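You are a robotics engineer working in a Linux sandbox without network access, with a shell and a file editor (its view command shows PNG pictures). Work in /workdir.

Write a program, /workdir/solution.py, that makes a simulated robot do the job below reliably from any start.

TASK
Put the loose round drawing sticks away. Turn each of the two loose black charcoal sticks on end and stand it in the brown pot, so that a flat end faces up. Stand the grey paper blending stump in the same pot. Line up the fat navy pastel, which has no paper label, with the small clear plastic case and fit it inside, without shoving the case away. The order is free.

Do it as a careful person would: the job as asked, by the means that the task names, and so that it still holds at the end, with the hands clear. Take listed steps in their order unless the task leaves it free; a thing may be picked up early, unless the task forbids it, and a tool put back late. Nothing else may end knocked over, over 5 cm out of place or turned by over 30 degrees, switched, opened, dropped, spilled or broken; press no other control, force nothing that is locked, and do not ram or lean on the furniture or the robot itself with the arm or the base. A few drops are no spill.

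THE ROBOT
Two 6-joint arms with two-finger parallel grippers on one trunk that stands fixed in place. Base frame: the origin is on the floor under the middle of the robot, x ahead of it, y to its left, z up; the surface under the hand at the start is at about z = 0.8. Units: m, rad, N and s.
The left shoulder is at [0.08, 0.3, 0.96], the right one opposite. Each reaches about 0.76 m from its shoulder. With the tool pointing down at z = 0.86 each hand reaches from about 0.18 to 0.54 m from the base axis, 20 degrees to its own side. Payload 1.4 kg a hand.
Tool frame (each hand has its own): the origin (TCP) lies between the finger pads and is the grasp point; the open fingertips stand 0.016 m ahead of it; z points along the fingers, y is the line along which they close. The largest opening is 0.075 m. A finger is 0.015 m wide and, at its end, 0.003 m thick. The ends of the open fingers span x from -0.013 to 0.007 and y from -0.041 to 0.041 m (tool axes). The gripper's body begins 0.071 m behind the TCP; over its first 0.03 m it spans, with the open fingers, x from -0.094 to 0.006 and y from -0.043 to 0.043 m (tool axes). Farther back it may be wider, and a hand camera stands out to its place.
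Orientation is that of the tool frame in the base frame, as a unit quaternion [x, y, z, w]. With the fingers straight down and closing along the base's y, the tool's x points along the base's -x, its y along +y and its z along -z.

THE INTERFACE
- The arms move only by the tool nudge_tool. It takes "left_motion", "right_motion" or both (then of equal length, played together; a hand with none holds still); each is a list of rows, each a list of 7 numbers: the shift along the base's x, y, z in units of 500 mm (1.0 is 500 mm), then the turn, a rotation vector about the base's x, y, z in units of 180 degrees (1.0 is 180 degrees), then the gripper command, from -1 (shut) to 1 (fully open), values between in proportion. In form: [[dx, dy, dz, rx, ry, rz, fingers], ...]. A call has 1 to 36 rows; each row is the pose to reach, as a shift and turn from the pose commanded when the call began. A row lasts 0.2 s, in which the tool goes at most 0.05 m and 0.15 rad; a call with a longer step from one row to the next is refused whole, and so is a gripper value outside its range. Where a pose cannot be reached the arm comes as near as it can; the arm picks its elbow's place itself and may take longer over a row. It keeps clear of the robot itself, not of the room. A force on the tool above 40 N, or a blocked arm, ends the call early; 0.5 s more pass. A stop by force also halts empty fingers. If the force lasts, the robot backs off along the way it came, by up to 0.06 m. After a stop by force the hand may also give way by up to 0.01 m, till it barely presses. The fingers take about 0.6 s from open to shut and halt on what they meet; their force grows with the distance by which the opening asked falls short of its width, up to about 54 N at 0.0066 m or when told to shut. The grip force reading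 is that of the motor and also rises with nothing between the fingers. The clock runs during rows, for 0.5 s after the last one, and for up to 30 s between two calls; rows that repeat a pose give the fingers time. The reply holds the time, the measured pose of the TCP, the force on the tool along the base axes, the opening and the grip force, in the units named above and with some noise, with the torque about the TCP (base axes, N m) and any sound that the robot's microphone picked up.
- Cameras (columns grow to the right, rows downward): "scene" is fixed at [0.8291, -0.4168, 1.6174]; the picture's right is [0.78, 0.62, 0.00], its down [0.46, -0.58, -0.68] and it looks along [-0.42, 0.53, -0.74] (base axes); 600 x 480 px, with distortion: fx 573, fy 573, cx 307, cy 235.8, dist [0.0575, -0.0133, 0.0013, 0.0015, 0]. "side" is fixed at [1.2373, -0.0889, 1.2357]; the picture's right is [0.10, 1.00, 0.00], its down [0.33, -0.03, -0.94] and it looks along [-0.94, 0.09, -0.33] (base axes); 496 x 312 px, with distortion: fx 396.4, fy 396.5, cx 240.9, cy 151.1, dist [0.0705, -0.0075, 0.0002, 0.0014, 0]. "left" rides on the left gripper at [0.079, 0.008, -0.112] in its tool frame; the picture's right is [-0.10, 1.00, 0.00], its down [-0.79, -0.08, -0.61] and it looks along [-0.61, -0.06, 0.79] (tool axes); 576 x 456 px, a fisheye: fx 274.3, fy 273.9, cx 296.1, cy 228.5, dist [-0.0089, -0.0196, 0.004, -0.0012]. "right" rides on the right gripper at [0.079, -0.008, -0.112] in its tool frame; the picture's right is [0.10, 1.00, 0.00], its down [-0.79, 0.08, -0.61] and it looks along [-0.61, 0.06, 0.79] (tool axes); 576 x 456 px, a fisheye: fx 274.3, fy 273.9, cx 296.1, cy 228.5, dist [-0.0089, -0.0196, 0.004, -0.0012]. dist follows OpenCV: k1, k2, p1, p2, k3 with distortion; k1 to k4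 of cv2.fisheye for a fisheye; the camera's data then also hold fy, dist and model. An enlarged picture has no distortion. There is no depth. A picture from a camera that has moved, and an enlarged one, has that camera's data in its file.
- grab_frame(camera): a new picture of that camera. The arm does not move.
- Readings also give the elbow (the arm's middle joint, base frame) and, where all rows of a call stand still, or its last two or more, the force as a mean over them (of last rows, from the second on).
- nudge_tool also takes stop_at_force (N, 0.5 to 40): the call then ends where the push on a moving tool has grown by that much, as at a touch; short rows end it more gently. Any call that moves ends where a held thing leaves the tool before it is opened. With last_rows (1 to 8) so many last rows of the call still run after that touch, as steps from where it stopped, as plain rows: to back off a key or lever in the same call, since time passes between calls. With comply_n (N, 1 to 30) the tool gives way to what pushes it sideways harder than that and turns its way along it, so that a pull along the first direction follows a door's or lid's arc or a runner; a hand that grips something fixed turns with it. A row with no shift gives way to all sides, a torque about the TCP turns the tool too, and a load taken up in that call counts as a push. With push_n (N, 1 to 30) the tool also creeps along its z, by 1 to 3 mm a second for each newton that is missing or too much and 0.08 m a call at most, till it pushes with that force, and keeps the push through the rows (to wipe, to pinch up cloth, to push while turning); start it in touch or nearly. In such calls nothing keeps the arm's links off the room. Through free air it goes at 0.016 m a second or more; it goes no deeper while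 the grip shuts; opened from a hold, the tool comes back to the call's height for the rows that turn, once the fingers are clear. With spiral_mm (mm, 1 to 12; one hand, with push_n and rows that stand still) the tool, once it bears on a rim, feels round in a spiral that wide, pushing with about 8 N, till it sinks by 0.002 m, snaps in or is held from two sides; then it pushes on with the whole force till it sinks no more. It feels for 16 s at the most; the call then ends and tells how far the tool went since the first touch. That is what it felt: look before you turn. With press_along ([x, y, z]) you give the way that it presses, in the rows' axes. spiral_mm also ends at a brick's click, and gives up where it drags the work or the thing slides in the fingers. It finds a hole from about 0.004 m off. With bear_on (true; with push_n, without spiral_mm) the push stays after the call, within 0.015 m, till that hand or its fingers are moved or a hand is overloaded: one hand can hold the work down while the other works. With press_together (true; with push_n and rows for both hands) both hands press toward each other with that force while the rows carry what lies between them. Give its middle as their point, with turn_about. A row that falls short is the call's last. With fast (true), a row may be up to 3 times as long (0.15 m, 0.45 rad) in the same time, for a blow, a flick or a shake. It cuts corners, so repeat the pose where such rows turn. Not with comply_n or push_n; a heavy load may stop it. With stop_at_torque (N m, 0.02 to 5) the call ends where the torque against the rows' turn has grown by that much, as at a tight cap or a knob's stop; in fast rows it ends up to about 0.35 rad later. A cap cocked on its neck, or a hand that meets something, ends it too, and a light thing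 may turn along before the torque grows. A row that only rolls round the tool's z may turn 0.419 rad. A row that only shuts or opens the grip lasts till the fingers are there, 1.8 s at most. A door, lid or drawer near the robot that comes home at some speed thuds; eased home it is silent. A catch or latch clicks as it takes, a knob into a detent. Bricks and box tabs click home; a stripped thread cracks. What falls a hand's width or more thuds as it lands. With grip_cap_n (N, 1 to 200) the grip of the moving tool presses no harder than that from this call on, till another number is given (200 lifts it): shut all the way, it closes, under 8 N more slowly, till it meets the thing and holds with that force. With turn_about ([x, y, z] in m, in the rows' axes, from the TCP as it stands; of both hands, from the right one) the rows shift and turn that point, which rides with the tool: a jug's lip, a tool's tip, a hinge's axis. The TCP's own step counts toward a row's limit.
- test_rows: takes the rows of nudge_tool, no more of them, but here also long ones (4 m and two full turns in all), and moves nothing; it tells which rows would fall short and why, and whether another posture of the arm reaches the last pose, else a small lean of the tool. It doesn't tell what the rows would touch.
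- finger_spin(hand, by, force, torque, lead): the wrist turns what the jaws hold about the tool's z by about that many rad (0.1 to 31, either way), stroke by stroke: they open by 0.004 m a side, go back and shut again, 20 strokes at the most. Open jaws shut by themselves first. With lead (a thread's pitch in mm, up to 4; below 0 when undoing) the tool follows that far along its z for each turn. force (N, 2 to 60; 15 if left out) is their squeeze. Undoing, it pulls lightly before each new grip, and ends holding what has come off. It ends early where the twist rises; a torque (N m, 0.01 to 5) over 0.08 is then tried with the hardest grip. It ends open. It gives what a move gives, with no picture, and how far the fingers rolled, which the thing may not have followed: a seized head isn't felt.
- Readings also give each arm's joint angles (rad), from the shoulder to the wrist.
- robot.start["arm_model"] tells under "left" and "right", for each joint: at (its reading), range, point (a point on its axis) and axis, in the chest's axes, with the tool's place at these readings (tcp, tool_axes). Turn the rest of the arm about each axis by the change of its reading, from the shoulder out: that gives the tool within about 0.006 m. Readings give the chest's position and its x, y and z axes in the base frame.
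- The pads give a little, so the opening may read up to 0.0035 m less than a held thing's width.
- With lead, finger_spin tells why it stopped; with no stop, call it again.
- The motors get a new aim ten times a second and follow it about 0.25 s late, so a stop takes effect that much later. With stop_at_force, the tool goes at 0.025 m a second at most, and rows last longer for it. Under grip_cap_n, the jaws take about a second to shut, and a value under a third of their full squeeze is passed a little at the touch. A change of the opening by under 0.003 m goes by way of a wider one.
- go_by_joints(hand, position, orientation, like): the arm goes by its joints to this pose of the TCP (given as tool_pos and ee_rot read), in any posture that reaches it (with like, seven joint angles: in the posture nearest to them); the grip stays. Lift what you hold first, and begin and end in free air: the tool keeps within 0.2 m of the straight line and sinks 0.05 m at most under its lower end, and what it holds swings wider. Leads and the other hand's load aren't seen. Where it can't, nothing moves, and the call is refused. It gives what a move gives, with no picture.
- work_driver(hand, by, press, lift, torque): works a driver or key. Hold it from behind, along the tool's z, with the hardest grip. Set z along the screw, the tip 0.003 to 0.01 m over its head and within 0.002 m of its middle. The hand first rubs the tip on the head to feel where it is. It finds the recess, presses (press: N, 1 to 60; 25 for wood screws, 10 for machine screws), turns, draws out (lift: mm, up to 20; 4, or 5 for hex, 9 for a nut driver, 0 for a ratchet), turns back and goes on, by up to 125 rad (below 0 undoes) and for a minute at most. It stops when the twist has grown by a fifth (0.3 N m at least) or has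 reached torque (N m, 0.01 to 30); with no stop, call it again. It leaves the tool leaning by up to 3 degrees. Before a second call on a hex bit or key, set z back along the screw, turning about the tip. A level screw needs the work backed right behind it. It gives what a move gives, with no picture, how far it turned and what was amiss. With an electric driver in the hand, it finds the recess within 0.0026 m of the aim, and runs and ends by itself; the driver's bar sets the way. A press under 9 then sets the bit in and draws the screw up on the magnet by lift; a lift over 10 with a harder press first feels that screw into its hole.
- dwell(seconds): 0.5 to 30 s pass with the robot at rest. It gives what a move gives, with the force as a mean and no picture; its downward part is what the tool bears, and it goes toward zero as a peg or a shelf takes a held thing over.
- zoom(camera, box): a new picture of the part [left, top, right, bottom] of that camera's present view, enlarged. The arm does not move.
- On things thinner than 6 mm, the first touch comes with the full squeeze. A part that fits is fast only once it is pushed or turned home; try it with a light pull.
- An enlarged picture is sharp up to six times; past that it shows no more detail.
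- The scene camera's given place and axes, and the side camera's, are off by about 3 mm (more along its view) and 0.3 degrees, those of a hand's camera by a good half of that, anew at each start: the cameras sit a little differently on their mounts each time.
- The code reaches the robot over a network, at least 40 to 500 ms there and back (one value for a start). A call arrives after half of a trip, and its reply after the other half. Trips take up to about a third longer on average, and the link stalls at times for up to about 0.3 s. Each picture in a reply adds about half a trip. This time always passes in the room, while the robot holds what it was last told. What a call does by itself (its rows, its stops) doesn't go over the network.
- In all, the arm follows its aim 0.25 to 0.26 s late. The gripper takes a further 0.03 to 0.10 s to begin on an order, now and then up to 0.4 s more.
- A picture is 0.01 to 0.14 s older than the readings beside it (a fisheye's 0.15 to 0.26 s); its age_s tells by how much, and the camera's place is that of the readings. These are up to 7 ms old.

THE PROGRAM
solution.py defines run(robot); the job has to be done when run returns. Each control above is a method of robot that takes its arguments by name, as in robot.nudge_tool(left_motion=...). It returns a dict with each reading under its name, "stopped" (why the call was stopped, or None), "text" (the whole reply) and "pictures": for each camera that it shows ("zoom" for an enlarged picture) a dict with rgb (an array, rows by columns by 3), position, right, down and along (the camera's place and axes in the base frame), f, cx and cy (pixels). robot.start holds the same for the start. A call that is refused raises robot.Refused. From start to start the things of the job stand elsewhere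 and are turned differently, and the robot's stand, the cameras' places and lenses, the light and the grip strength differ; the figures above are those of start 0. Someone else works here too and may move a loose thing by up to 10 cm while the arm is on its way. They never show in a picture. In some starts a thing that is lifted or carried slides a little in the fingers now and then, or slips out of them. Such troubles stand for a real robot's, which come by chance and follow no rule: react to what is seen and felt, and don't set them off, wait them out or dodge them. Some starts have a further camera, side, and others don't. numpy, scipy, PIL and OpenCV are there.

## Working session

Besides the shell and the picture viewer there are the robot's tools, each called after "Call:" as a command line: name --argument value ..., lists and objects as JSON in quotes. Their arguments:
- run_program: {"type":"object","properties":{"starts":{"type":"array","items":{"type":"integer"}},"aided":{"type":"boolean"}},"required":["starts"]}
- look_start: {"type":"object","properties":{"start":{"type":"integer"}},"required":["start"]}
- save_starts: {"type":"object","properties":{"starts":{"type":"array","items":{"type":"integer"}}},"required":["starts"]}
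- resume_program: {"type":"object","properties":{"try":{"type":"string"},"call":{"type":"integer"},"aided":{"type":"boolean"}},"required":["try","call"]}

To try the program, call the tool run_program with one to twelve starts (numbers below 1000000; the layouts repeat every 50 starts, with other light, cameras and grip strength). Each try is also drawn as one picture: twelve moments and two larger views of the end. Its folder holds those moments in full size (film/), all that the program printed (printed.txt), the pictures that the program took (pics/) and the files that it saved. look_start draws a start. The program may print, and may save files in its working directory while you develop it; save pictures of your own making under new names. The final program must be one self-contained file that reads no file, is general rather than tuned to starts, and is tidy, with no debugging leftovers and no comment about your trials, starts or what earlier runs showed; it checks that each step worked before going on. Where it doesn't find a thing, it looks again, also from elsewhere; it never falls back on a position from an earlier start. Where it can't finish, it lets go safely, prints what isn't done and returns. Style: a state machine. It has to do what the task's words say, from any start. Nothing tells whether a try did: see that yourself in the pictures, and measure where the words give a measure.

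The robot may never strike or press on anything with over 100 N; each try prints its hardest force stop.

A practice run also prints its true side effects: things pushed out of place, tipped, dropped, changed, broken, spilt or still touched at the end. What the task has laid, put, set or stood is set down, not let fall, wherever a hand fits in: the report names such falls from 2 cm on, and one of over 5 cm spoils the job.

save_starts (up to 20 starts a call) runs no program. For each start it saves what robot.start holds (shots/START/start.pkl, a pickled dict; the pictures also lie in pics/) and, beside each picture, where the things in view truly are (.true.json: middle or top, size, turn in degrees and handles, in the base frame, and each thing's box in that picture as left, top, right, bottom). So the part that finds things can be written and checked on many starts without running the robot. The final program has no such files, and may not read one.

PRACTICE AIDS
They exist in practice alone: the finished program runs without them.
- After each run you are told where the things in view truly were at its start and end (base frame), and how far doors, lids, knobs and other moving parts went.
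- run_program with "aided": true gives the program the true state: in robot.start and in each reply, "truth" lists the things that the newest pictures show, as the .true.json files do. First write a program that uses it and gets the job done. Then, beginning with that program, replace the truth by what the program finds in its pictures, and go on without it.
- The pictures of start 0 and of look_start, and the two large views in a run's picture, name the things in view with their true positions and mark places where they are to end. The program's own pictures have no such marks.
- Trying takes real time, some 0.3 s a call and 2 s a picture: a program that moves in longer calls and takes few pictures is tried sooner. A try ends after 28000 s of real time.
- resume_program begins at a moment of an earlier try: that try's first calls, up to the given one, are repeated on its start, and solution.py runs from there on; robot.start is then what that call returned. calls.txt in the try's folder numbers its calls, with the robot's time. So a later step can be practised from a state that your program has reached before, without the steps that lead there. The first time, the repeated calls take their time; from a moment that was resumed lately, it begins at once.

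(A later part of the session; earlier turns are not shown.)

```bash
cd /workdir; cat src/e_job.py
```

```text
# ------------------------------------------------------------------ measuring

def search_window(kind, edge):
    """Centre and reach of the part of the table where such a thing can be."""
    if kind is POT:
        return np.array([0.68, 0.03]), (0.24, 0.32)
    return np.array([(edge + 0.78) / 2, 0.0]), ((0.78 - edge) / 2, 0.44)


def near(view, expected, reach):
    """The thing that best matches an expected one, with its ends in the same order."""
    def unlikeness(thing):
        return (np.linalg.norm((thing.middle - expected.middle)[:2]) / 0.1
                + abs(line_angle(thing.yaw - expected.yaw)) - 2 * thing.score)

    found = find(view, expected.kind, expected.middle, (reach, reach), 5, ranged=True)
    seen = min(found, key=unlikeness, default=None)
    if seen and np.cos(seen.yaw - expected.yaw) < 0:
        seen.pose = seen.pose @ turn(np.pi * UP)
    return seen


def refit_stick(view, pose, guess):
    """Fit a held stick, whose weight may have swung it about the fingertips or drawn it out."""
    kind, axis, y = guess.kind, guess.pose[:3, 0], pose[:3, 1]
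    pinch = carry(pose, [STICK_PINCH])[0]
    slides = ([turn(-y * swing * DEGREE, pinch) for swing in range(4, 42, 2)]
              + [shift(axis * way) for way in np.arange(0.006, 0.02, 0.002)])
    skews = [shift(y * aside) @ turn(pose[:3, 2] * skew * DEGREE, pinch)
             for aside, skew in product((-0.0015, 0, 0.0015), (-1.5, 0, 1.5))]
    start = max((skew @ slide @ guess.pose for slide, skew in product(slides, skews)),
                key=lambda moved: agreement(view, kind, moved, 0.0012))
    still = fit(view, guess, [axis, y], [y, np.cross(axis, y)], origin(pose))
    slid = fit(view, Thing(kind, start), [y], [np.cross(start[:3, 0], y)], pinch)
    for stick in (still, slid):
        stick.score = agreement(view, kind, stick.pose, 0.001)
    return slid if slid.score > max(still.score + 0.06, 0.55) else still


def follow_held(view, pose, held):
    """A held thing's pose in the tool frame, after whatever it has slid."""
    guess = Thing(held.kind, pose @ held.pose)
    if held.kind is PASTEL:
        across, down, ray = view.sight_axes(guess.middle)
        seen = fit(View(view.picture, view.eye), guess, [across, down, 2 * ray], [pose[:3, 2]])
    else:
        seen = refit_stick(view, pose, guess)
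    if seen.score < held.kind.least_score - 0.05:
        seen = guess
    view.hide(seen.surface, margin=3)
    return Thing(held.kind, np.linalg.inv(pose) @ seen.pose, seen.score)


def sight_pot(view, expected):
    """The pot from close by: where it is, and how it seems to lean; None if it isn't there."""
    across, down, ray = view.sight_axes(expected.middle)
    steps = np.arange(-0.036, 0.037, 0.006)
    guesses = [shift(a * across + b * down + c * ray) @ expected.pose
               for a, b, c in product(steps, steps, (-0.015, 0.015))]
    guesses.sort(key=lambda pose: -agreement(view, POT, pose, 0.003))
    fits = [fit(view, Thing(POT, pose), [across, down, 2 * ray], 0.7 * np.eye(3)[:2],
                origin(pose) + UP * POT.height / 2) for pose in guesses[:3]]
    return next(iter(surest(fits, POT.least_score - 0.08)), None)


def sight_case(view, expected):
    """The case from close by, with the tilt that it seems to have; None if it isn't there."""
    def refit(case):
        along, across = case.pose[:3, :2].T
        return fit(view, case, [along, across, 2 * view.sight_axes(case.middle)[2]], [UP, across])

    tracked = refit(expected)
    found = near(view, expected, 0.035)
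    found = found and refit(found)
    if found and found.score > tracked.score + 0.04:
        return found
    return tracked if tracked.score >= CASE.least_score else None


def pot_mouth(view, pot):
    """Colours on a patch that covers the pot's mouth and what stands out of it."""
    return view.sample(level_grid(pot.middle[:2], (0.06, 0.06), 0.001, TABLE + POT.height + 0.01))


def has_gained(before, after):
    """Does one patch show something as wide as a stick that the other lacks?"""
    change = np.nan_to_num(after - before)
    changed = (np.abs(change - np.median(change, (0, 1))) > (0.3, 0.2)).any(-1)
    return cv2.morphologyEx(np.uint8(changed), cv2.MORPH_OPEN, np.ones((4, 4))).sum() > 60


def lies_in(pastel, case):
    along, across, _ = (pastel.middle - case.middle) @ case.pose[:3, :3]
    return (abs(along) < 0.036 and abs(across) < 0.008
            and abs(line_angle(pastel.yaw - case.yaw)) < 12 * DEGREE)


# ----------------------------------------------------------- the state machine

class State(Enum):
    SURVEY = auto()
    CHOOSE = auto()
    APPROACH = auto()
    GRIP = auto()
    STAND = auto()
    ALIGN = auto()
    INSERT = auto()
    RELOCATE = auto()
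    LAY = auto()
    FINISH = auto()
    END = auto()


class Job:
    """Each state is a method that does one step, checks it and returns the next state."""
    MOST_FETCHES = 20
    ORDER = {CHARCOAL: 0, STUMP: 4, PASTEL: 6}

    def __init__(self, robot):
        self.robot = robot
        self.arms = {side: Arm(robot, side) for side in SHOULDERS}
        self.world = self.plan = self.held = None
        self.seen = None  # what the hand is making for, as its camera last showed it
        self.stowing = None  # how the hand holds the pastel once that lies in the case
        self.stood = []  # kinds of the sticks seen to stand in the pot
        self.released = None  # kind of a stick let go in the pot and not yet seen there
        self.mouth = None  # the pot's mouth at the last survey
        self.boxed = False
        self.mirages = []  # things that the hand's camera did not bear out
        self.setbacks = []
        self.fetches = self.retries = 0

    @property
    def arm(self):
        return self.arms[self.plan.grasp.side]

    def wanted(self):
        """How many things of each kind should be in sight on the table."""
        return {POT: 1, PASTEL: int(not self.boxed), CASE: int(not self.boxed),
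                CHARCOAL: 2 - self.stood.count(CHARCOAL), STUMP: 1 - self.stood.count(STUMP)}

    def grab(self, camera):
        return View(self.robot.grab_frame(camera=camera)["pictures"][camera])

    def enlarge(self, scene, points):
        """An enlarged scene picture round some points."""
        pixels = scene.pixels(points)
        size = np.array(scene.colours.shape[1::-1])
        half = size / 2 * np.clip(1.3 * (np.ptp(pixels, axis=0) / size).max(), 0.25, 1)
        centre = np.clip((pixels.min(0) + pixels.max(0)) / 2, half, size - half)
        frame = [int(edge) for edge in (*(centre - half), *(centre + half))]
        return View(self.robot.zoom(camera="scene", box=frame)["pictures"]["zoom"])

    def spot(self, scene, kind, edge, count, hidden=()):
        """Things of one kind in the scene picture; doubtful ones are checked in an enlargement."""
        things = []
        for guess in find(scene, kind, *search_window(kind, edge), leniency=0.15)[:count + 3]:
            surplus = len(things) >= count
            if surplus and guess.score < kind.least_score + 0.2:
                break
            if guess.score < 0.8 or surplus:
                close = self.enlarge(scene, guess.surface)
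                for thing in hidden:
                    close.hide(thing.surface)
                guess = max(find(close, kind, guess.middle, (0.012, 0.012), 2, leniency=1),
                            key=lambda thing: thing.score)
            if self.is_credible(scene, guess, things, 0.2 * surplus):
                things.append(guess)
        return things

    def is_credible(self, view, thing, known, margin):
        doubted = any(other.kind is thing.kind and other.coincides(thing) for other in self.mirages)
        return (thing.score >= thing.kind.least_score + max(margin, 0.25 * doubted)
                and (thing.kind not in STICKS or lies_free(view, thing))
                and not any(other.kind is thing.kind and other.distance_to(thing.middle) < 0.003
                            for other in known))

    def other_views(self, scene):
        """Further pictures of the table, from ever farther afield."""
        for x, y in product((0.38, 0.62), (-0.25, 0.0, 0.25)):
            yield self.enlarge(scene, level_grid((x, y), (0.14, 0.14), 0.0699, TABLE).reshape(-1, 3))
        if "side" in self.robot.start["pictures"]:
            yield self.grab("side")
        for arm in self.arms.values():
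            sign = np.sign(SHOULDERS[arm.side][1])
            for x, y in ((0.33, 0.25), (0.33, 0.08), (0.46, 0.12)):
                arm.swing(shift([x, sign * y, 0.97]) @ tool_axes(np.pi - sign * 0.5, -0.35),
                          self.world)
                yield arm.look()
            arm.park(self.world)

    def survey(self):
        """Clear the view, see what the last step did, and find what is left."""
        for arm in self.arms.values():
            arm.park(self.world)
        scene = self.grab("scene")
        edge = table_edge(scene)
        things = self.spot(scene, POT, edge, 1)[:1]
        if things:
            mouth = pot_mouth(self.enlarge(scene, things[0].surface), things[0])
            if self.released and (self.mouth is None or has_gained(self.mouth, mouth)):
                self.stood.append(self.released)
            self.mouth = mouth
        elif self.released:
            self.stood.append(self.released)
        self.released = None
        for kind in STICKS:
            things += self.spot(scene, kind, edge, self.wanted()[kind])
        pastels = self.spot(scene, PASTEL, edge, 1)[:1]
        for pastel in pastels:
            scene.hide(pastel.surface, margin=1)
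        things += pastels + self.spot(scene, CASE, edge, 1, pastels)[:1]
        self.world = World(scene, edge, things, self.setbacks)
        self.search(scene)
        pastel, case = self.world.one(PASTEL), self.world.one(CASE)
        if pastel and case:
            self.boxed = lies_in(pastel, case)
        return State.CHOOSE

    def search(self, scene):
        """Look again, also from elsewhere, for things that the scene picture didn't show."""
        def missing():
            return [kind for kind, count in self.wanted().items()
                    if sum(thing.kind is kind for thing in self.world.things) < count]

        for view in self.other_views(scene) if missing() else ():
            for kind in missing():
                for thing in find(view, kind, *search_window(kind, self.world.edge)):
                    if kind in missing() and self.is_credible(view, thing, self.world.things, 0.12):
                        self.world.swap(None, thing)
            if not missing():
                break

    def loose(self):
        return [thing for thing in self.world.things
                if thing.kind in STICKS or thing.kind is PASTEL and not self.boxed]

    def choose(self):
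        """Take up the thing that is easiest to stow next."""
        world = self.world
        plans = [best_plan(world, thing, len(self.stood)) for thing in self.loose()
                 if world.one(POT if thing.kind in STICKS else CASE)]
        plans = [plan for plan in plans if plan]
        if not plans or self.fetches >= self.MOST_FETCHES:
            return State.FINISH
        self.plan = min(plans, key=lambda plan: plan.cost + self.ORDER[plan.thing.kind])
        self.fetches += 1
        self.retries = 0
        return State.APPROACH

    def note_setback(self):
        self.setbacks.append((self.plan.grasp.side, self.plan.grasp.pose(self.plan.thing)))

    def give_up_grasp(self):
        self.note_setback()
        return State.SURVEY

    def approach(self):
        """Bring the open hand over the thing, and see whether it lies as planned."""
        arm, world, thing = self.arm, self.world, self.plan.thing
        for other in self.arms.values():
            if other is not arm:
                other.park(world)
        arm.opening = approach_gap(thing.kind)
        if not arm.swing(raised(self.plan.grasp.pose(thing), HOVER), world):
            return self.give_up_grasp()
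        self.seen = seen = near(arm.look(), thing, 0.06)
        if seen is None:
            self.mirages.append(thing)
            return self.give_up_grasp()
        if (np.linalg.norm((seen.middle - thing.middle)[:2]) > 0.035
                or abs(line_angle(seen.yaw - thing.yaw)) > 15 * DEGREE):
            world.swap(thing, seen.laid_flat())
            return State.CHOOSE
        return State.GRIP

    def straddle_stick(self, seen):
        """Set the fingertips on the table on both sides of a stick; returns it as seen then."""
        arm, grasp = self.arm, self.plan.grasp
        for _ in range(3):
            if not arm.touch_table(grasp.reachable_pose(seen.laid_flat())):
                return None
            seen = near(arm.look(), seen.laid_flat(), 0.025)
            if seen is None:
                return None
            pose = grasp.reachable_pose(seen.laid_flat())
            if (np.linalg.norm(arm.miss(pose, STICK_PINCH)[:2]) < 0.005
                    and abs(turn_between(arm.pose, pose)[2]) < 6 * DEGREE):
                break
        return seen.laid_flat()

    def straddle_pastel(self, seen):
        """Steer the fingertips to the pastel's ends by eye; returns it as seen then."""
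        arm, grasp = self.arm, self.plan.grasp
        for _ in range(4):
            if not arm.settle(grasp.reachable_pose(seen), 0.0012, PASTEL_PINCH):
                return None
            view = arm.look()
            tracked = fit_lying(view, seen, ranged=True)  # quick, as the arm sags while it waits
            seen = tracked if tracked.score > 0.75 else near(view, seen, 0.025)
            if seen is None:
                return None
            miss = arm.miss(grasp.reachable_pose(seen), PASTEL_PINCH) @ arm.pose[:3, :3]
            if (np.abs(miss) < (0.002, 0.004, 0.002)).all():
                break
        return seen

    def grip(self):
        """Get the fingers round the thing, shut them and lift it."""
        arm, thing = self.arm, self.plan.thing
        seen = (self.straddle_stick if thing.kind in STICKS else self.straddle_pastel)(self.seen)
        if seen is None:
            return self.give_up_grasp()
        arm.set_fingers(0)
        self.held = as_gripped(arm.pose, seen, self.plan.grasp)
        if not arm.holds(thing.kind):
            arm.set_fingers(approach_gap(thing.kind))
            return self.give_up_grasp()
        self.world.swap(thing)
        arm.rise(HOVER + 0.02)
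        if self.plan.stopover or not arm.holds(thing.kind):
            return State.LAY
        return State.STAND if thing.kind in STICKS else State.ALIGN

    def stand(self):
        """Turn the held stick on end, lower it into the pot and let go of it there."""
        arm, world, kind, slot = self.arm, self.world, self.held.kind, len(self.stood)
        self.held = follow_held(arm.look(), arm.pose, self.held)
        poses = pot_poses(world, arm.side, self.held, world.one(POT), slot, margin=0.002)
        if poses is None:
            self.note_setback()
            return State.LAY
        arm.misread = 0.0
        arm.swing(poses[0], world, self.held)
        if not arm.holds(kind):
            return State.LAY
        view = arm.look()
        self.held = follow_held(view, arm.pose, self.held)
        pot = sight_pot(view, world.one(POT))
        if pot is None:
            return State.RELOCATE
        levelling = turn(np.cross(pot.pose[:3, 2], UP), origin(arm.pose))
        askew = np.linalg.inv(arm.pose) @ levelling @ arm.pose
        pot = Thing(POT, levelling @ pot.pose)
        stick = Thing(kind, askew @ self.held.pose)
        poses = pot_poses(world, arm.side, stick, pot, slot, margin=0.002)
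        if poses is None:
            self.note_setback()
            return State.LAY
        lookout, entry, seated, _ = poses
        arm.go(raised(entry, 0.035), entry, pace=0.015)
        if not arm.holds(kind):
            return State.LAY
        left = arm.lower(seated, foot_of(stick))
        if 0.012 < left < POT.height - 0.02 and arm.holds(kind):
            arm.wiggle(0.008 * arm.pose[:3, 1], 0.004)
            left = arm.lower(seated, foot_of(stick))
        if left > 0.025 and arm.holds(kind):
            arm.go(raised(entry, 0.045), raised(lookout, 0.04))
            return State.RELOCATE
        arm.set_fingers(approach_gap(kind))
        self.released = kind
        arm.go(raised(entry, 0.01), raised(lookout, 0.03), pace=0.015)
        return State.SURVEY

    def seat(self):
        """The tool's pose at which the held pastel would lie in the case as last seen."""
        case = self.seen
        rest = case.middle + UP * (FLOOR + (PASTEL.height - CASE.height) / 2)
        pose = self.stowing.reachable_pose(case)
        skew = line_angle(case.yaw - Thing(PASTEL, pose @ self.held.pose).yaw)
        return pinned(turn(skew * UP) @ pose, self.held.middle, rest)

    def gauge(self):
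        """Look at the held pastel and the case. Returns how far the pastel is from its seat:
        along the case, across it and above it; None if one of the two is gone."""
        arm = self.arm
        if not arm.holds(PASTEL):
            return None
        view = arm.look()
        self.held = follow_held(view, arm.pose, self.held)
        case = sight_case(view, self.seen)
        if case is None:
            return None
        self.seen = case
        return -arm.miss(self.seat(), self.held.middle) @ case.pose[:3, :3]

    def align(self):
        """Carry the pastel over the case and line the two up by eye."""
        arm, world = self.arm, self.world
        self.seen, self.stowing = world.one(CASE), case_grasp(world, arm.side)
        if self.stowing is None:
            return State.LAY
        arm.swing(raised(self.seat(), CASE_DEPTH + 0.025), world, self.held)
        for _ in range(6):
            offset = self.gauge()
            if offset is None:
                return State.RELOCATE
            if ((np.abs(offset) < (0.008, 0.0012, CASE_DEPTH + 0.004)).all()
                    and abs(turn_between(arm.pose, self.seat())[2]) < 1.5 * DEGREE):
                break
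            height = CASE_DEPTH + (0.006 if offset[2] > CASE_DEPTH + 0.015 else 0.0)
            arm.settle(raised(self.seat(), height), 0.001, self.held.middle)
        return State.INSERT if abs(offset[1]) < 0.003 else State.RELOCATE

    def insert(self):
        """Ease the pastel down till its lower half is in the case, and let go of it there.
        Any deeper, the tapering fingers would wedge in the case."""
        arm = self.arm
        aim = raised(self.seat(), 0.0125)
        arm.go(aim, pace=0.004)
        short = -arm.miss(aim, self.held.middle)
        if not arm.holds(PASTEL):
            return State.LAY
        if (short[2] > 0.007 or abs(short @ self.seen.pose[:3, 1]) > 0.004) and self.retries < 2:
            self.retries += 1
            arm.rise(0.025, pace=0.008)
            return State.ALIGN
        if short[2] > 0.002:
            arm.rise(short[2])
        # Fingers that open while they leave the case cannot lift it with them.
        for opening, height in ((approach_gap(CASE), 0.018), (FULL_GAP, 0.045)):
            arm.set_fingers(opening)
            arm.rise(height, pace=0.008)
        view, case = arm.look(), self.seen
        pastel = near(view, Thing(PASTEL, case.pose), 0.03)
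        if pastel:
            view.hide(pastel.surface, margin=3)
            self.boxed = lies_in(pastel, near(view, case, 0.02) or case)
        return State.SURVEY

    def relocate(self):
        """The pot or the case wasn't where it should be: find it anew, with the thing in hand."""
        arm, world = self.arm, self.world
        target, state = (POT, State.STAND) if self.held.kind in STICKS else (CASE, State.ALIGN)
        self.retries += 1
        if self.retries > 2 or not arm.holds(self.held.kind):
            return State.LAY
        arm.swing(raised(self.plan.grasp.pose(self.plan.thing), HOVER + 0.01), world, self.held)
        found = self.spot(self.grab("scene"), target, world.edge, 1)
        if not found or not arm.holds(self.held.kind):
            return State.LAY
        world.swap(world.one(target), found[0])
        return state

    def lay(self):
        """Set down what is still in the hand: at its stopover, or else where it came from."""
        arm, world, grasp = self.arm, self.world, self.plan.grasp
        kind, pose = self.held.kind, grasp.pose(self.plan.thing)
        if self.plan.stopover:
            options = grasps(world, arm.side, self.plan.stopover, [grasp.lean / DEGREE], 0)
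            pose = next(option for option in options if not option.flip).pose(self.plan.stopover)
        if arm.laden:
            arm.swing(raised(pose, HOVER), world, self.held)
        if arm.laden:
            arm.touch_table(pose)
            arm.set_fingers(max(approach_gap(kind), arm.gap + 0.02))
            arm.rise(HOVER + 0.02, pace=0.01)
        return State.SURVEY

    def finish(self):
        for arm in self.arms.values():
            arm.park(self.world)
        undone = [f"a {kind.name} is not seen to stand in the pot" for kind in STICKS
                  for _ in range(max(self.wanted()[kind],
                                     sum(thing.kind is kind for thing in self.loose())))]
        undone += ["the navy pastel is not seen to lie in its case"] * (not self.boxed)
        print("Not done: " + "; ".join(undone) if undone else "Everything is put away.")
        return State.END


def run(robot):
    job, state = Job(robot), State.SURVEY
    while state is not State.END:
        state = getattr(job, state.name.lower())()
```

```bash
cd /workdir; cat dev/hook.py; ls runs | tail -20; cut -c1-220 runs/014_start11/log.txt | tail -70
```

```text
# ======================= development hook (not part of the final program)
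import pickle as _pk, time as _time, traceback as _tb, sys as _sys
_CALLS=open('moves.txt','w'); _LOG=open('log.txt','w'); _EV=[]; _S={'truth':[], 't':0,'n':0,'job':None,'npic':0}
_N={CHARCOAL:'charcoal stick',STUMP:'paper blending stump',PASTEL:'fat pastel',CASE:'clear pastel case',POT:'brush water pot'}
def L(*a): print(*a,file=_LOG,flush=True)
def mm(v): return ','.join('%.0f'%(1000*x) for x in v)
def mm1(v): return ','.join('%.1f'%(1000*x) for x in v)
def _true(kind,at):
    c=[t for t in _S['truth'] if t['name']==_N[kind] and 'centre' in t]
    return min(c,key=lambda t:np.linalg.norm(np.array(t['centre'])-at),default=None)
def _ts(kind,at):
    t=_true(kind,at)
    return '' if t is None else ' T[%s %s y%.0f t%s%s]'%(kind.name[:2],mm(t['centre']),t.get('yaw',0),t.get('tilt',t.get('tilt_deg','')),' f%.0f'%(1000*t['foot_top_z'][0]) if kind in STICKS and 'foot_top_z' in t else '')
def TH(t): return 'None' if t is None else '%s %s y%.0f s%.2f'%(t.kind.name[:2],mm(t.middle),t.yaw/DEGREE,t.score)
class _R:
    def __init__(s,r): s._r=r; s.start=r.start; s.Refused=r.Refused; _S['truth']=r.start.get('truth',[])
    def __getattr__(s,n):
        f=getattr(s._r,n)
        def g(**k):
            r=f(**k); _S['n']+=1
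            if r.get('truth'): _S['truth']=r['truth']
            _S['t']=r.get('time',_S['t'])
            for p in r.get('pictures',{}).values(): p['n']=_S['n']
            if n=='nudge_tool':
                sd='left' if 'left_motion' in k else 'right'; rows=k[sd+'_motion']; p=np.array(r[sd+'_tool_pos']); q=_S.get(sd,np.array(s.start[sd+'_tool_pos'])); _S[sd]=p
                print('#%d t%.1f %s %s rows%d cmd %s got %s at %s F %s'%(_S['n'],r['time'],_sys._getframe(2).f_code.co_name+'<'+_sys._getframe(3).f_code.co_name+'<'+_sys._getframe(4).f_code.co_name,sd[0],len(rows),mm(np.array(rows[-1][:3])*0.5),mm(p-q),mm(p),np.round(r[sd+'_ft_force']).astype(int)),_held(),'|',' / '.join(x for x in r['text'].split('\n') if not x.startswith(('left_','right_','time','chest','truth')))[:400],file=_CALLS,flush=True)
            if r.get('stopped'): L('   STOPPED',r['stopped']); print('STOP',_S['n'],r['stopped'][:80])
            if 'sound' in r or 'heard' in r.get('text',''): L('   SOUND',r.get('sound'),r['text'][-120:])
            return r
        return g
def _wrap(owner,name,after):
    f=getattr(owner,name)
    def g(*a,**k):
        r=f(*a,**k)
        try: after(r,*a,**k)
        except Exception: L('hook error',_tb.format_exc()[-300:])
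        return r
    setattr(owner,name,g)
def _ev(tag,view,things,**k):
    _EV.append(dict(tag=tag,pic=view.picture,eye=view.eye,nan=np.packbits(np.isnan(view.colours[...,0])),things=[(t.kind.name,t.pose,t.score) for t in things if t],truth=_S['truth'],**k))
class _G:
    def __getattr__(s,n): return globals()[n]
    def __setattr__(s,n,v): globals()[n]=v
_M=_G()
def _a(r,view,exp,*a,**k):
    L('  near #%d'%view.picture['n'],TH(r),'d',mm1(r.middle-exp.middle) if r else '',_ts(exp.kind,exp.middle)); _ev('near',view,[r],exp=(exp.kind.name,exp.pose))
_wrap(_M,'near',_a)
_fh=follow_held
def follow_held(view,pose,held):
    v0=View(view.picture); v0.eye=view.eye; v0.colours=view.colours.copy()
    r=_fh(view,pose,held); w=Thing(r.kind,pose@r.pose,r.score); t=_true(r.kind,w.middle); o=''
    if t: o=' true-in-tool '+mm((np.array(t['centre'])-origin(pose))@pose[:3,:3])+' wt%.0f'%(np.arcsin(abs(w.pose[2,0]))/DEGREE)
    L('  held #%d'%view.picture['n'],mm1(held.middle),'->',mm1(r.middle),'b%.0f->%.0f'%tuple(np.arctan2(h.pose[2,0],np.hypot(h.pose[0,0],h.pose[1,0]))/DEGREE for h in (held,r)),'s%.2f'%r.score,o,_ts(r.kind,w.middle))
    _ev('held',v0,[w],tool=pose,exp=(held.kind.name,held.pose)); return r
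def _a(r,view,exp,*a,**k):
    L('  pot #%d'%view.picture['n'],TH(r),'d',mm(r.middle-exp.middle) if r else '','tilt',np.round(r.pose[:2,2]/DEGREE,1) if r else '',_ts(POT,exp.middle)); _ev('pot',view,[r],exp=(exp.kind.name,exp.pose))
_wrap(_M,'sight_pot',_a)
_wrap(_M,'has_gained',lambda r,a,b:(L('  gained',r),_EV.append(dict(tag='gain',a=np.float16(a),b=np.float16(b),r=r))))
def _held():
    j=_S['job']; o=''
    if j and j.held is not None and j.plan:
        at=carry(j.arm.pose,[j.held.middle])[0]; o=_ts(j.held.kind,at)+_ts(POT if j.held.kind in STICKS else CASE,at)
    return o
def _a(r,arm,pose,*a,**k): L('  swing' if not a or not isinstance(a[0],float) else '  settle','#%d'%_S['n'],arm.side[0],r,'to',mm(origin(pose)),'miss',mm1(arm.miss(pose)),'gap%.1f'%(1000*arm.gap))
_wrap(Arm,'swing',_a); _wrap(Arm,'settle',_a)
_wrap(Arm,'touch_table',lambda r,arm,pose:L('  touch #%d'%_S['n'],r,'misread %.1f'%(1000*arm.misread),'miss',mm1(arm.miss(pose))))
_wrap(Arm,'lower',lambda r,arm,*a:L('  lower #%d left %.1f'%(_S['n'],1000*r),_held()))
_wrap(Arm,'wiggle',lambda r,arm,*a:L('  wiggle #%d'%_S['n'],mm(origin(arm.pose)),_held()))
def _a(r,view,exp,*a,**k):
    L('  case #%d'%view.picture['n'],TH(r),_ts(CASE,exp.middle)); _ev('case',view,[r],exp=(exp.kind.name,exp.pose))
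_wrap(_M,'sight_case',_a)
_sf=Arm.set_fingers
def _set(arm,o):
    b=_held() if o else ''; _sf(arm,o); L('  fingers #%d'%_S['n'],'%.0f gap %.1f'%(1000*o,1000*arm.gap),'at',mm(origin(arm.pose)),b,'=>',_held())
Arm.set_fingers=_set
_go=Arm.go
def _g(arm,*p,**k):
    r=_go(arm,*p,**k)
    if _sys._getframe(1).f_code.co_name not in ('settle','touch_table','rise','lower') or _sys._getframe(2).f_code.co_name in('stand','insert') and _sys._getframe(1).f_code.co_name=='rise': L('  go #%d'%_S['n'],'miss',mm1(arm.miss(p[-1])),_held())
    return r
Arm.go=_g
_wrap(Job,'spot',lambda r,j,scene,kind,*a:L('  spot',kind.name[:2],' | '.join(TH(t) for t in r)))
_wrap(Job,'enlarge',lambda r,j,scene,p:_ev('zoom',r,[],at=p.mean(0)))
_wrap(Job,'grab',lambda r,j,c:_ev(c,r,[]))
def _a(r,j):
    if r is None: return
    p=_true(PASTEL,j.seen.middle); c=_true(CASE,j.seen.middle); o=''
    if p and c:
        y=np.radians(c['yaw']); y+=np.pi*(np.cos(y-j.seen.yaw)<0)
        o='true '+mm((np.array(p['centre'])-c['centre']-UP*0.002)@turn(y*UP)[:3,:3])+' ct%s'%c.get('tilt')
    L('  GAUGE',mm1(r),o)
_wrap(Job,'gauge',_a)
def _st(name):
    f=getattr(Job,name)
    def g(j):
        _S['job']=j; L('%s #%d t=%.0f'%(name.upper(),_S['n'],_S['t'])); _S.setdefault('seq',[]).append(name[:2]); r=f(j)
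        if name=='choose' and r is State.APPROACH:
            p=j.plan; g=p.grasp; L('  plan',TH(p.thing),g.side,'b%.0f r%.0f cost %.1f'%(g.lean/DEGREE,g.roll/DEGREE,p.cost),'via '+TH(p.stopover) if p.stopover else '')
        if name=='survey': L('  edge %.3f'%j.world.edge,'stood',len(j.stood),'boxed',j.boxed,'things',len(j.world.things))
        return r
    setattr(Job,name,g)
for _n in ('survey','choose','approach','grip','stand','align','insert','relocate','lay','finish'): _st(_n)
_run=run
def run(robot):
    try: _run(_R(robot))
    except Exception: L(_tb.format_exc()); print(_tb.format_exc()[-600:])
    finally:
        print(' '.join(s for s in _S.get('seq',[]) if s not in('su','ch','fi')),'t=%.0f'%_S['t']); _pk.dump(_EV,open('ev.pkl','wb'))
012_start21
012_start4
012_start5
012_start7
013_start13
013_start23
013_start25
013_start30
013_start38
013_start39
013_start43
013_start45
014_start11
014_start15
014_start23
014_start25
014_start27
014_start39
014_start8
014_start9
  GAUGE -2.7,4.9,27.5 true -6,-7,19 ct4
  settle #467 l True to 403,-135,841 miss -6.8,5.7,-3.5 gap50.8
  held #468 -5.0,1.9,8.6 -> -6.5,1.5,10.0 b-0->-0 s0.75  true-in-tool -7,-7,11 wt1  T[na 414,-154,837 y-124 t3]
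  near #468 cl 419,-146,816 y49 s0.55 d 8.5,-7.5,5.9  T[cl 406,-142,820 y56 t30]
  case #468 cl 419,-146,816 y49 s0.55  T[cl 406,-142,820 y56 t30]
  GAUGE -0.1,0.3,20.3 true -5,-13,15 ct30
  settle #471 l True to 410,-141,847 miss -1.8,0.4,2.1 gap50.8
  held #472 -6.5,1.5,10.0 -> -6.6,1.5,10.5 b-0->-0 s0.75  true-in-tool -7,-7,13 wt0  T[na 416,-154,836 y-127 t4]
  near #472 cl 420,-148,815 y47 s0.53 d 1.7,-1.8,-0.3  T[cl 407,-144,819 y54 t29]
  case #472 cl 420,-147,816 y38 s0.55  T[cl 407,-144,819 y54 t29]
  GAUGE -2.8,-0.6,19.7 true -3,-13,15 ct29
  settle #475 l True to 413,-140,848 miss 2.8,-2.7,0.5 gap50.8
INSERT #475 t=1056
  go #476 miss -5.2,4.6,-3.7  T[na 420,-158,834 y-139 t2] T[cl 406,-141,821 y48 t40]
  go #477 miss 7.6,-9.5,15.4  T[na 411,-148,842 y-139 t5] T[cl 393,-127,813 y48 t0]
ALIGN #477 t=1059
  swing #478 l True to 393,-132,870 miss 0.9,-1.9,3.6 gap50.8
  held #479 -6.6,1.5,10.5 -> -7.1,1.0,11.4 b-0->-0 s0.82  true-in-tool -6,-5,14 wt0  T[na 399,-140,857 y-119 t5]
  near #479 cl 403,-127,808 y42 s0.70 d 0.2,8.6,-5.1  T[cl 393,-127,813 y48 t0]
  case #479 cl 400,-122,814 y46 s0.71  T[cl 393,-127,813 y48 t0]
  GAUGE -4.4,-10.1,43.6 true -6,-13,42 ct0
  settle #482 l True to 391,-115,853 miss -0.6,0.1,-1.3 gap50.8
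  held #483 -7.1,1.0,11.4 -> -7.7,0.7,12.2 b-0->-0 s0.80  true-in-tool -6,-7,12 wt0  T[na 394,-128,846 y-129 t4]
  near #483 cl 405,-131,806 y42 s0.60 d 5.0,-8.3,-8.3  T[cl 393,-127,813 y48 t0]
  case #483 cl 403,-129,808 y47 s0.62  T[cl 393,-127,813 y48 t0]
  GAUGE 5.4,6.1,35.8 true -0,-1,31 ct0
  settle #486 l True to 394,-122,841 miss -0.4,-0.5,-2.5 gap50.8
  held #487 -7.7,0.7,12.2 -> -4.5,2.5,9.6 b-0->-0 s0.83  true-in-tool -7,-5,14 wt0  T[na 400,-133,834 y-128 t8]
  near #487 cl 405,-132,810 y43 s0.63 d 1.8,-3.1,1.8  T[cl 395,-129,816 y50 t11]
  case #487 cl 404,-132,810 y44 s0.64  T[cl 395,-129,816 y50 t11]
  GAUGE 4.0,6.9,24.1 true 0,-6,16 ct11
  settle #490 l True to 397,-128,842 miss 1.7,-2.1,-0.9 gap50.8
  held #491 -4.5,2.5,9.6 -> -7.0,0.6,13.9 b-0->-0 s0.79  true-in-tool -7,-4,13 wt0  T[na 400,-137,834 y-132 t8]
  near #491 cl 404,-130,815 y42 s0.64 d 0.1,2.3,4.5  T[cl 398,-131,816 y47 t10]
  case #491 cl 406,-136,809 y42 s0.66  T[cl 398,-131,816 y47 t10]
  GAUGE 0.1,2.8,21.9 true -3,-6,16 ct10
  settle #494 l True to 398,-127,844 miss 6.4,-6.1,4.2 gap50.8
  held #495 -7.0,0.6,13.9 -> -4.8,2.3,10.0 b-0->-0 s0.84  true-in-tool -7,-6,14 wt0  T[na 394,-134,830 y-134 t9]
  near #495 cl 403,-125,813 y40 s0.62 d -2.7,10.8,3.9  T[cl 396,-129,814 y46 t1]
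  case #495 cl 403,-125,814 y40 s0.60  T[cl 396,-129,814 y46 t1]
  GAUGE -4.1,2.4,16.7 true -5,-2,14 ct1
  settle #498 l True to 396,-120,846 miss -0.8,-0.0,2.3 gap50.8
  held #499 -4.8,2.3,10.0 -> -5.6,1.5,11.3 b-0->-0 s0.86  true-in-tool -7,-7,14 wt0  T[na 399,-133,834 y-136 t7]
  near #499 cl 410,-128,815 y38 s0.63 d 6.9,-3.6,1.3  T[cl 401,-129,817 y45 t1]
  case #499 cl 409,-127,816 y40 s0.63  T[cl 401,-129,817 y45 t1]
  GAUGE -3.3,3.8,17.4 true -4,-1,15 ct1
  settle #500 l True to 402,-120,849 miss 0.4,0.4,-1.2 gap50.8
RELOCATE #500 t=1105
  swing #501 l True to 519,-2,878 miss 0.1,-2.0,-0.5 gap50.8
  spot cl 
LAY #503 t=1109
  swing #504 l True to 519,-2,868 miss -1.1,0.5,-4.1 gap50.8
  touch #506 True misread 1.2 miss -7.5,3.4,5.7
  fingers #507 75 gap 74.5 at 524,-6,815  T[na 531,-18,812 y-135 t3] T[cl 401,-129,813 y45 t0] =>  T[na 532,-17,811 y-135 t3] T[cl 401,-129,813 y45 t0]
SURVEY #508 t=1122
  swing #510 l True to 220,470,950 miss -1.6,-0.1,1.0 gap37.8
  spot po po 726,83,842 y0 s0.79
  spot ch ch 558,-377,805 y90 s0.89
  spot bl 
  spot na na 536,-16,812 y45 s0.75
  spot cl 
  edge 0.304 stood 3 boxed False things 4
CHOOSE #523 t=1130
  plan ch 558,-377,805 y90 s0.89 right b10 r-6 cost 6.5 via ch 519,-300,805 y-75 s0.00
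APPROACH #523 t=1130
  swing #524 r True to 557,-379,862 miss 2.3,5.2,-3.6 gap33.8
  near #525 ch 583,-433,709 y89 s0.73 d 24.9,-56.7,-96.2  T[ch 738,68,864 y121 t72 f803]
CHOOSE #525 t=1156
FINISH #525 t=1156
  swing #526 r True to 220,-470,950 miss -2.0,-3.4,2.9 gap37.8
```

```bash
cd /workdir; cut -c1-220 runs/014_start8/log.txt | head -90
```

```text
SURVEY #0 t=0
  swing #1 l True to 220,470,950 miss -2.1,-1.5,0.7 gap37.4
  swing #2 r True to 220,-470,950 miss -0.2,0.5,-0.5 gap37.4
  spot po po 722,-12,842 y0 s0.87
  spot ch ch 459,108,805 y83 s0.94 | ch 549,31,805 y118 s0.92
  spot bl bl 368,223,807 y32 s0.78
  spot na na 388,2,812 y44 s0.86
  spot cl cl 361,-106,814 y25 s0.63
  edge 0.302 stood 0 boxed False things 6
CHOOSE #7 t=9
  plan ch 459,108,805 y83 s0.94 left b18 r0 cost 0.2 
APPROACH #7 t=9
  swing #8 l True to 465,158,862 miss -0.4,-0.3,-6.7 gap34.3
  near #9 ch 460,108,804 y83 s0.95 d 0.5,-0.4,-1.0  T[ch 457,110,805 y-97 t0 f800]
GRIP #9 t=24
  touch #11 True misread -0.2 miss 0.6,0.6,-0.1
  near #12 ch 458,108,804 y83 s0.97 d -1.9,-0.3,-1.5  T[ch 457,110,805 y-97 t0 f800]
  fingers #13 0 gap 9.1 at 472,156,817  => 
STAND #14 t=34
  held #15 43.4,0.0,27.0 -> 43.9,-1.0,28.4 b19->20 s0.81  true-in-tool 42,-1,28 wt1  T[ch 456,108,847 y-96 t87 f842]
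  swing #16 l True to 617,-7,1018 miss -1.9,-1.8,5.2 gap9.1
  held #17 43.9,-1.0,28.4 -> 42.6,0.3,28.6 b20->21 s0.59  true-in-tool 53,9,32 wt73  T[ch 614,-2,951 y173 t97 f890]
  pot #17 po 726,-18,857 y0 s0.75 d 4,-7,15 tilt [-1.3  1.1]  T[po 721,-9,842 y-155 t0]
  go #18 miss 14.4,3.5,-35.0  T[ch 700,-10,992 y-127 t96 f929] T[po 721,-9,842 y-155 t0]
  lower #29 left 1.2  T[ch 723,-15,866 y-155 t96 f804] T[po 721,-9,842 y-155 t0]
  fingers #30 34 gap 34.1 at 721,-12,937  T[ch 723,-15,866 y-155 t96 f804] T[po 721,-9,842 y-155 t0] =>  T[ch 732,4,862 y-126 t116 f804] T[po 721,-9,842 y-155 t0]
  go #31 miss 0.2,-4.5,18.4  T[ch 732,4,862 y-126 t116 f804] T[po 721,-9,842 y-155 t0]
SURVEY #31 t=66
  swing #32 l True to 220,470,950 miss -1.4,2.0,-1.2 gap37.9
  spot po po 722,-12,842 y0 s0.84
  gained True
  spot ch ch 549,31,805 y118 s0.92
  spot bl bl 368,223,807 y32 s0.77
  spot na na 388,2,812 y44 s0.86
  spot cl cl 361,-106,814 y25 s0.64
  edge 0.302 stood 1 boxed False things 5
CHOOSE #37 t=72
  plan bl 368,223,807 y32 s0.77 left b18 r0 cost 0.2 
APPROACH #37 t=72
  swing #38 l True to 407,247,862 miss -1.2,-3.0,-5.5 gap37.9
  near #39 bl 367,226,802 y32 s0.95 d -1.8,2.3,-5.0  T[bl 366,225,807 y-149 t0 f800]
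GRIP #39 t=86
  touch #41 True misread -2.5 miss -0.3,0.3,-0.0
  near #42 bl 365,225,804 y31 s0.90 d -1.7,-0.5,-3.5  T[bl 366,225,807 y-149 t0 f800]
  fingers #43 0 gap 13.2 at 403,251,817  =>  T[ch 547,33,805 y-62 t0 f800] T[po 721,-9,842 y-155 t0]
STAND #44 t=96
  held #45 41.1,0.0,23.9 -> 41.2,-0.8,25.6 b18->20 s0.65  true-in-tool 40,-1,24 wt1  T[bl 361,226,852 y-148 t12 f842]
  swing #46 l True to 655,66,1025 miss 3.8,-7.5,-17.5 gap13.2
  held #47 41.2,-0.8,25.6 -> 40.3,0.1,29.9 b20->26 s0.72  true-in-tool 56,4,30 wt78  T[bl 647,86,980 y136 t74 f908]
  pot #47 po 736,-20,858 y0 s0.62 d 14,-8,15 tilt [-1.9  0.5]  T[po 721,-9,842 y-155 t0]
  go #48 miss 13.7,-25.2,-15.7  T[bl 704,15,1051 y24 t95 f978] T[po 721,-9,842 y-155 t0]
  lower #50 left 119.8  T[bl 702,14,977 y71 t87 f904] T[po 721,-9,842 y-155 t0]
  go #51 miss -40.9,62.3,32.2  T[bl 703,10,984 y64 t88 f911] T[po 721,-9,842 y-155 t0]
RELOCATE #51 t=109
   STOPPED stopped in row 27 (left hand): the arm was blocked; the commanded pose is now the measured one
  swing #52 l False to 407,247,872 miss -158.6,23.2,35.8 gap13.2
  spot po po 722,-12,842 y0 s0.84
STAND #53 t=116
  held #54 40.3,0.1,29.9 -> 47.0,-1.7,30.3 b26->23 s0.69  true-in-tool 48,3,21 wt21  T[bl 523,201,816 y-152 t28 f794]
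  swing #55 l True to 652,67,1033 miss 86.4,-154.8,197.1 gap13.2
  held #56 47.0,-1.7,30.3 -> 47.2,-1.3,30.0 b23->22 s0.69  true-in-tool 47,4,20 wt21  T[bl 523,201,816 y-152 t28 f794]
  pot #56 po 730,-11,846 y-0 s0.71 d 7,1,3 tilt [-1.3 -0.8]  T[po 721,-9,842 y-155 t0]
  go #57 miss 137.4,-227.8,194.5  T[bl 523,201,816 y-153 t28 f794] T[po 721,-9,842 y-155 t0]
  lower #58 left -21.1  T[bl 523,201,816 y-153 t28 f794] T[po 721,-9,842 y-155 t0]
  fingers #59 38 gap 38.2 at 566,221,836  T[bl 523,201,816 y-153 t28 f794] T[po 721,-9,842 y-155 t0] =>  T[bl 524,201,812 y-153 t29 f796] T[po 721,-9,842 y-155 t0]
  go #60 miss 90.0,-149.4,228.9  T[bl 524,201,812 y-153 t29 f796] T[po 721,-9,842 y-155 t0]
SURVEY #60 t=124
  swing #62 l True to 220,470,950 miss 2.0,1.7,3.7 gap38.2
  spot po po 722,-12,842 y0 s0.85
  gained False
  spot ch ch 549,31,805 y118 s0.92
  spot bl bl 524,202,807 y31 s0.76
  spot na na 388,2,812 y45 s0.82
  spot cl cl 361,-106,814 y26 s0.64
  edge 0.302 stood 1 boxed False things 5
CHOOSE #67 t=131
  plan na 388,2,812 y45 s0.82 right b0 r0 cost 0.0 
APPROACH #67 t=131
  swing #68 r True to 386,4,870 miss -0.8,-2.1,-7.8 gap74.9
  near #69 na 387,20,814 y46 s0.96 d -1.5,18.1,2.3  T[na 385,4,811 y-135 t0]
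GRIP #69 t=147
  settle #72 r True to 385,23,828 miss -0.2,-0.2,1.7 gap74.9
  settle #75 r True to 381,22,829 miss -0.4,-0.6,1.0 gap74.9
  fingers #77 0 gap 51.8 at 380,22,826  =>  T[bl 524,201,812 y-153 t29 f796] T[po 721,-9,842 y-155 t0]
ALIGN #78 t=164
  swing #79 r True to 358,-100,873 miss -0.9,-3.5,-10.6 gap50.9
  held #80 -4.9,0.0,10.5 -> -1.3,1.9,6.8 b0->-0 s0.92  true-in-tool -12,-3,15 wt1  T[na 363,-111,871 y-155 t12]
  near #80 cl 363,-92,818 y25 s0.78 d 2.1,14.3,4.6  T[cl 359,-105,813 y-154 t0]
  case #80 cl 363,-93,818 y26 s0.80  T[cl 359,-105,813 y-154 t0]
  GAUGE -1.3,-4.3,57.4 true 1,-7,56 ct0
```

```bash
cd /workdir; grep -n -E '^#(4[4-9]|5[0-9]|60) ' runs/014_start8/moves.txt | cut -c1-420; cut -c1-200 runs/014_start8/log.txt | sed -n '90,200p' | grep -v -E 'spot|GAUGE|held|near|case' 
```

```text
28:#44 t96.4 go<_g<rise l rows6 cmd 0,0,65 got -4,-1,45 at 400,251,859 F [ 0  1 -3]  T[bl 361,226,852 y-148 t12 f842] T[po 721,-9,842 y-155 t0] | left joints allow a turn about the tool's z of: [2.618, -1.571]
29:#46 t102.1 swing<g<stand l rows25 cmd 255,-184,166 got 251,-177,183 at 651,74,1042 F [0 0 0]  T[bl 647,86,980 y136 t74 f908] T[po 721,-9,842 y-155 t0] | left hand out of reach, approached as far as the arm can: row 21 (row 21: the arm is stretched; short by 0.01 m and 0.035 rad) / left joints allow a turn about the tool's z of: [1.92, -2.094]
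30:#48 t105.2 go<_g<stand l rows11 cmd 49,-88,-9 got 35,-63,7 at 686,10,1049 F [-2  1 -5]  T[bl 704,15,1051 y24 t95 f978] T[po 721,-9,842 y-155 t0] | left hand out of reach, approached as far as the arm can: row 6 (row 6: the arm is stretched; short by 0.017 m and 0.052 rad) / left joints allow a turn about the tool's z of: [0.349, -0.524]
31:#49 t106.9 go<_g<lower l rows5 cmd 6,-6,-25 got 7,-7,6 at 694,4,1055 F [-4  2 -2]  T[bl 712,9,1010 y35 t92 f937] T[po 721,-9,842 y-155 t0] | left joints allow a turn about the tool's z of: [1.92, -2.094]
32:#50 t108.1 go<_g<rise l rows4 cmd 0,0,32 got -2,1,-14 at 692,4,1041 F [ 2  1 -1]  T[bl 702,14,977 y71 t87 f904] T[po 721,-9,842 y-155 t0] | left hand out of reach, approached as far as the arm can: row 2 (row 2: the arm is stretched; short by 0.008 m and 0.0 rad) / left joints allow a turn about the tool's z of: [0.524, -0.524]
33:#51 t109.0 go<_g<stand l rows9 cmd -42,60,39 got -1,-3,6 at 691,2,1047 F [ 0  0 -2]  T[bl 703,10,984 y64 t88 f911] T[po 721,-9,842 y-155 t0] | left hand out of reach, approached as far as the arm can: row 1 (row 1: the arm is stretched; short by 0.01 m and 0.017 rad) / left joints allow a turn about the tool's z of: [0.524, -0.524]
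34:#52 t115.7 swing<g<relocate l rows27 cmd -285,246,-175 got -126,223,-211 at 565,224,836 F [-5  0 -2]  T[bl 523,201,816 y-152 t28 f794] T[po 721,-9,842 y-155 t0] | left joints allow a turn about the tool's z of: [0.349, 0.0] / stops so far: 1 / stopped in row 27 (left hand): the arm was blocked; the commanded pose is now the measured one
35:#55 t118.5 swing<g<stand l rows17 cmd 86,-157,197 got 0,-2,-0 at 565,222,836 F [-6  0 -2]  T[bl 523,201,816 y-152 t28 f794] T[po 721,-9,842 y-155 t0] | left hand out of reach, approached as far as the arm can: row 1 (row 1: joint 3, 4 at its end (1 is at the shoulder); short by 0.012 m and 0.07 rad) / left joints allow a turn about the tool's z of: [0.349, 0.0] / stops so far: 1
36:#57 t120.7 go<_g<stand l rows28 cmd 138,-229,195 got 1,-1,1 at 566,221,837 F [-9  0 -4]  T[bl 523,201,816 y-153 t28 f794] T[po 721,-9,842 y-155 t0] | left hand out of reach, approached as far as the arm can: row 1 (row 1: joint 3, 4 at its end (1 is at the shoulder); short by 0.013 m and 0.052 rad) / left joints allow a turn about the tool's z of: [0.175, 0.0] / stops so far: 1
37:#58 t121.8 go<_g<rise l rows2 cmd 0,0,0 got 0,-0,-0 at 566,221,836 F [-8  0 -4]  T[bl 523,201,816 y-153 t28 f794] T[po 721,-9,842 y-155 t0] | left joints allow a turn about the tool's z of: [0.175, 0.0] / stops so far: 1
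38:#59 t123.0 set_fingers<_set<stand l rows1 cmd 0,0,0 got 0,0,0 at 566,221,836 F [-2  0 -2]  T[bl 524,201,812 y-153 t29 f796] T[po 721,-9,842 y-155 t0] | left joints allow a turn about the tool's z of: [0.175, 0.0] / stops so far: 1
39:#60 t123.9 go<_g<stand l rows31 cmd 91,-151,230 got 0,-2,1 at 567,220,837 F [-5  0 -4]  T[bl 524,201,812 y-153 t29 f796] T[po 721,-9,842 y-155 t0] | left hand out of reach, approached as far as the arm can: row 1 (row 1: joint 3, 4 at its end (1 is at the shoulder); short by 0.01 m and 0.052 rad) / left joints allow a turn about the tool's z of: [0.175, 0.0] / stops so far: 1
  settle #82 r True to 361,-91,855 miss -0.6,-0.4,1.1 gap50.9
  settle #84 r True to 357,-89,849 miss -0.3,0.0,-0.8 gap50.9
INSERT #85 t=177
  go #86 miss -1.5,-0.5,-3.3  T[na 363,-106,830 y-155 t13] T[cl 360,-106,813 y-155 t0]
  go #87 miss 0.4,-0.1,3.0  T[na 363,-106,830 y-155 t13] T[cl 360,-106,813 y-155 t0]
  fingers #88 63 gap 62.9 at 357,-90,840  T[na 363,-106,830 y-155 t13] T[cl 360,-106,813 y-155 t0] =>  T[na 359,-104,815 y-155 t84] T[cl 360,-105,813 y-155 t0]
  go #89 miss 4.1,3.4,8.5  T[na 359,-104,815 y-155 t84] T[cl 360,-105,813 y-155 t0]
  fingers #90 75 gap 74.9 at 353,-93,851  T[na 359,-104,815 y-155 t84] T[cl 360,-105,813 y-155 t0] =>  T[na 359,-104,815 y-155 t84] T[cl 360,-105,813 y-155 t0]
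  go #91 miss -1.5,-0.6,1.1  T[na 359,-104,815 y-155 t84] T[cl 360,-105,813 y-155 t0]
SURVEY #92 t=186
  swing #93 r True to 220,-470,950 miss -2.2,-1.5,-4.8 gap38.6
  edge 0.302 stood 1 boxed True things 5
CHOOSE #98 t=194
  plan ch 549,31,805 y118 s0.92 right b10 r-18 cost 6.6 via ch 517,-0,805 y-30 s0.00
APPROACH #98 t=194
  swing #99 r True to 547,27,863 miss 2.3,0.6,3.5 gap34.3
GRIP #100 t=210
  touch #103 True misread 9.8 miss -1.3,2.7,-4.6
   STOPPED stopped in row 10 (right hand): the force on the tool passed its limit at 40 N (the readings are from after the stop); the commanded pose is now the measured one
  touch #108 True misread 10.3 miss 0.4,-2.4,-4.2
  fingers #110 0 gap 8.6 at 548,48,823  =>  T[na 359,-104,815 y-155 t84] T[cl 360,-105,813 y-155 t0]
LAY #111 t=228
SURVEY #111 t=228
  swing #113 r True to 220,-470,950 miss 3.5,-0.3,8.0 gap37.9
  edge 0.302 stood 1 boxed True things 5
CHOOSE #118 t=235
  plan ch 523,18,805 y119 s0.92 right b18 r-15 cost 4.8 
APPROACH #118 t=235
  swing #119 r True to 544,-28,863 miss -1.1,3.3,1.3 gap34.1
GRIP #120 t=248
  touch #123 True misread 6.2 miss -0.2,0.5,-3.4
  fingers #125 0 gap 9.1 at 553,-14,821  =>  T[ch 526,23,805 y-61 t2 f800] T[po 721,-9,842 y-155 t0]
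STAND #126 t=259
  swing #128 r True to 610,-11,1023 miss 4.1,2.0,24.3 gap8.9
  pot #129 po 729,6,872 y-0 s0.70 d 7,17,29 tilt [-3.2 -1.9]  T[po 721,-9,842 y-155 t0]
  go #130 miss 9.6,-0.5,-63.7  T[ch 709,-8,983 y-46 t86 f920] T[po 721,-9,842 y-155 t0]
  lower #141 left 1.6  T[ch 728,0,866 y-38 t84 f804] T[po 721,-9,842 y-155 t0]
  fingers #142 34 gap 34.1 at 718,-8,943  T[ch 728,0,866 y-38 t84 f804] T[po 721,-9,842 y-155 t0] =>  T[ch 728,-1,866 y-38 t84 f804] T[po 721,-9,842 y-155 t0]
  go #143 miss -32.1,8.7,-5.1  T[ch 728,-1,866 y-38 t84 f804] T[po 721,-9,842 y-155 t0]
SURVEY #143 t=289
  swing #144 r True to 220,-470,950 miss -0.6,-1.0,23.1 gap37.9
  gained True
  edge 0.302 stood 2 boxed True things 4
CHOOSE #149 t=295
  plan bl 524,202,807 y31 s0.68 left b5 r9 cost 5.0 via bl 517,210,807 y-90 s0.00
APPROACH #149 t=295
  swing #150 l True to 524,204,863 miss 1.1,-1.8,2.8 gap38.2
SURVEY #151 t=308
  swing #152 l True to 220,470,950 miss -1.7,1.9,-3.1 gap38.2
  edge 0.302 stood 2 boxed True things 4
CHOOSE #158 t=315
  plan bl 656,204,807 y180 s0.55 left b-30 r6 cost 22.0 via bl 542,120,807 y-135 s0.00
APPROACH #158 t=315
  swing #159 l True to 650,205,863 miss 3.8,-2.3,8.0 gap38.2
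SURVEY #160 t=329
  swing #162 l True to 220,470,950 miss -2.9,2.8,-1.8 gap38.2
  edge 0.302 stood 2 boxed True things 4
CHOOSE #172 t=338
  plan bl 523,202,807 y31 s0.83 left b0 r3 cost 8.7 via bl 467,240,807 y60 s0.00
APPROACH #172 t=338
  swing #173 l True to 523,203,862 miss 1.0,-4.1,1.7 gap38.2
SURVEY #174 t=358
  swing #175 l True to 220,470,950 miss -0.5,3.0,-3.7 gap38.2
```

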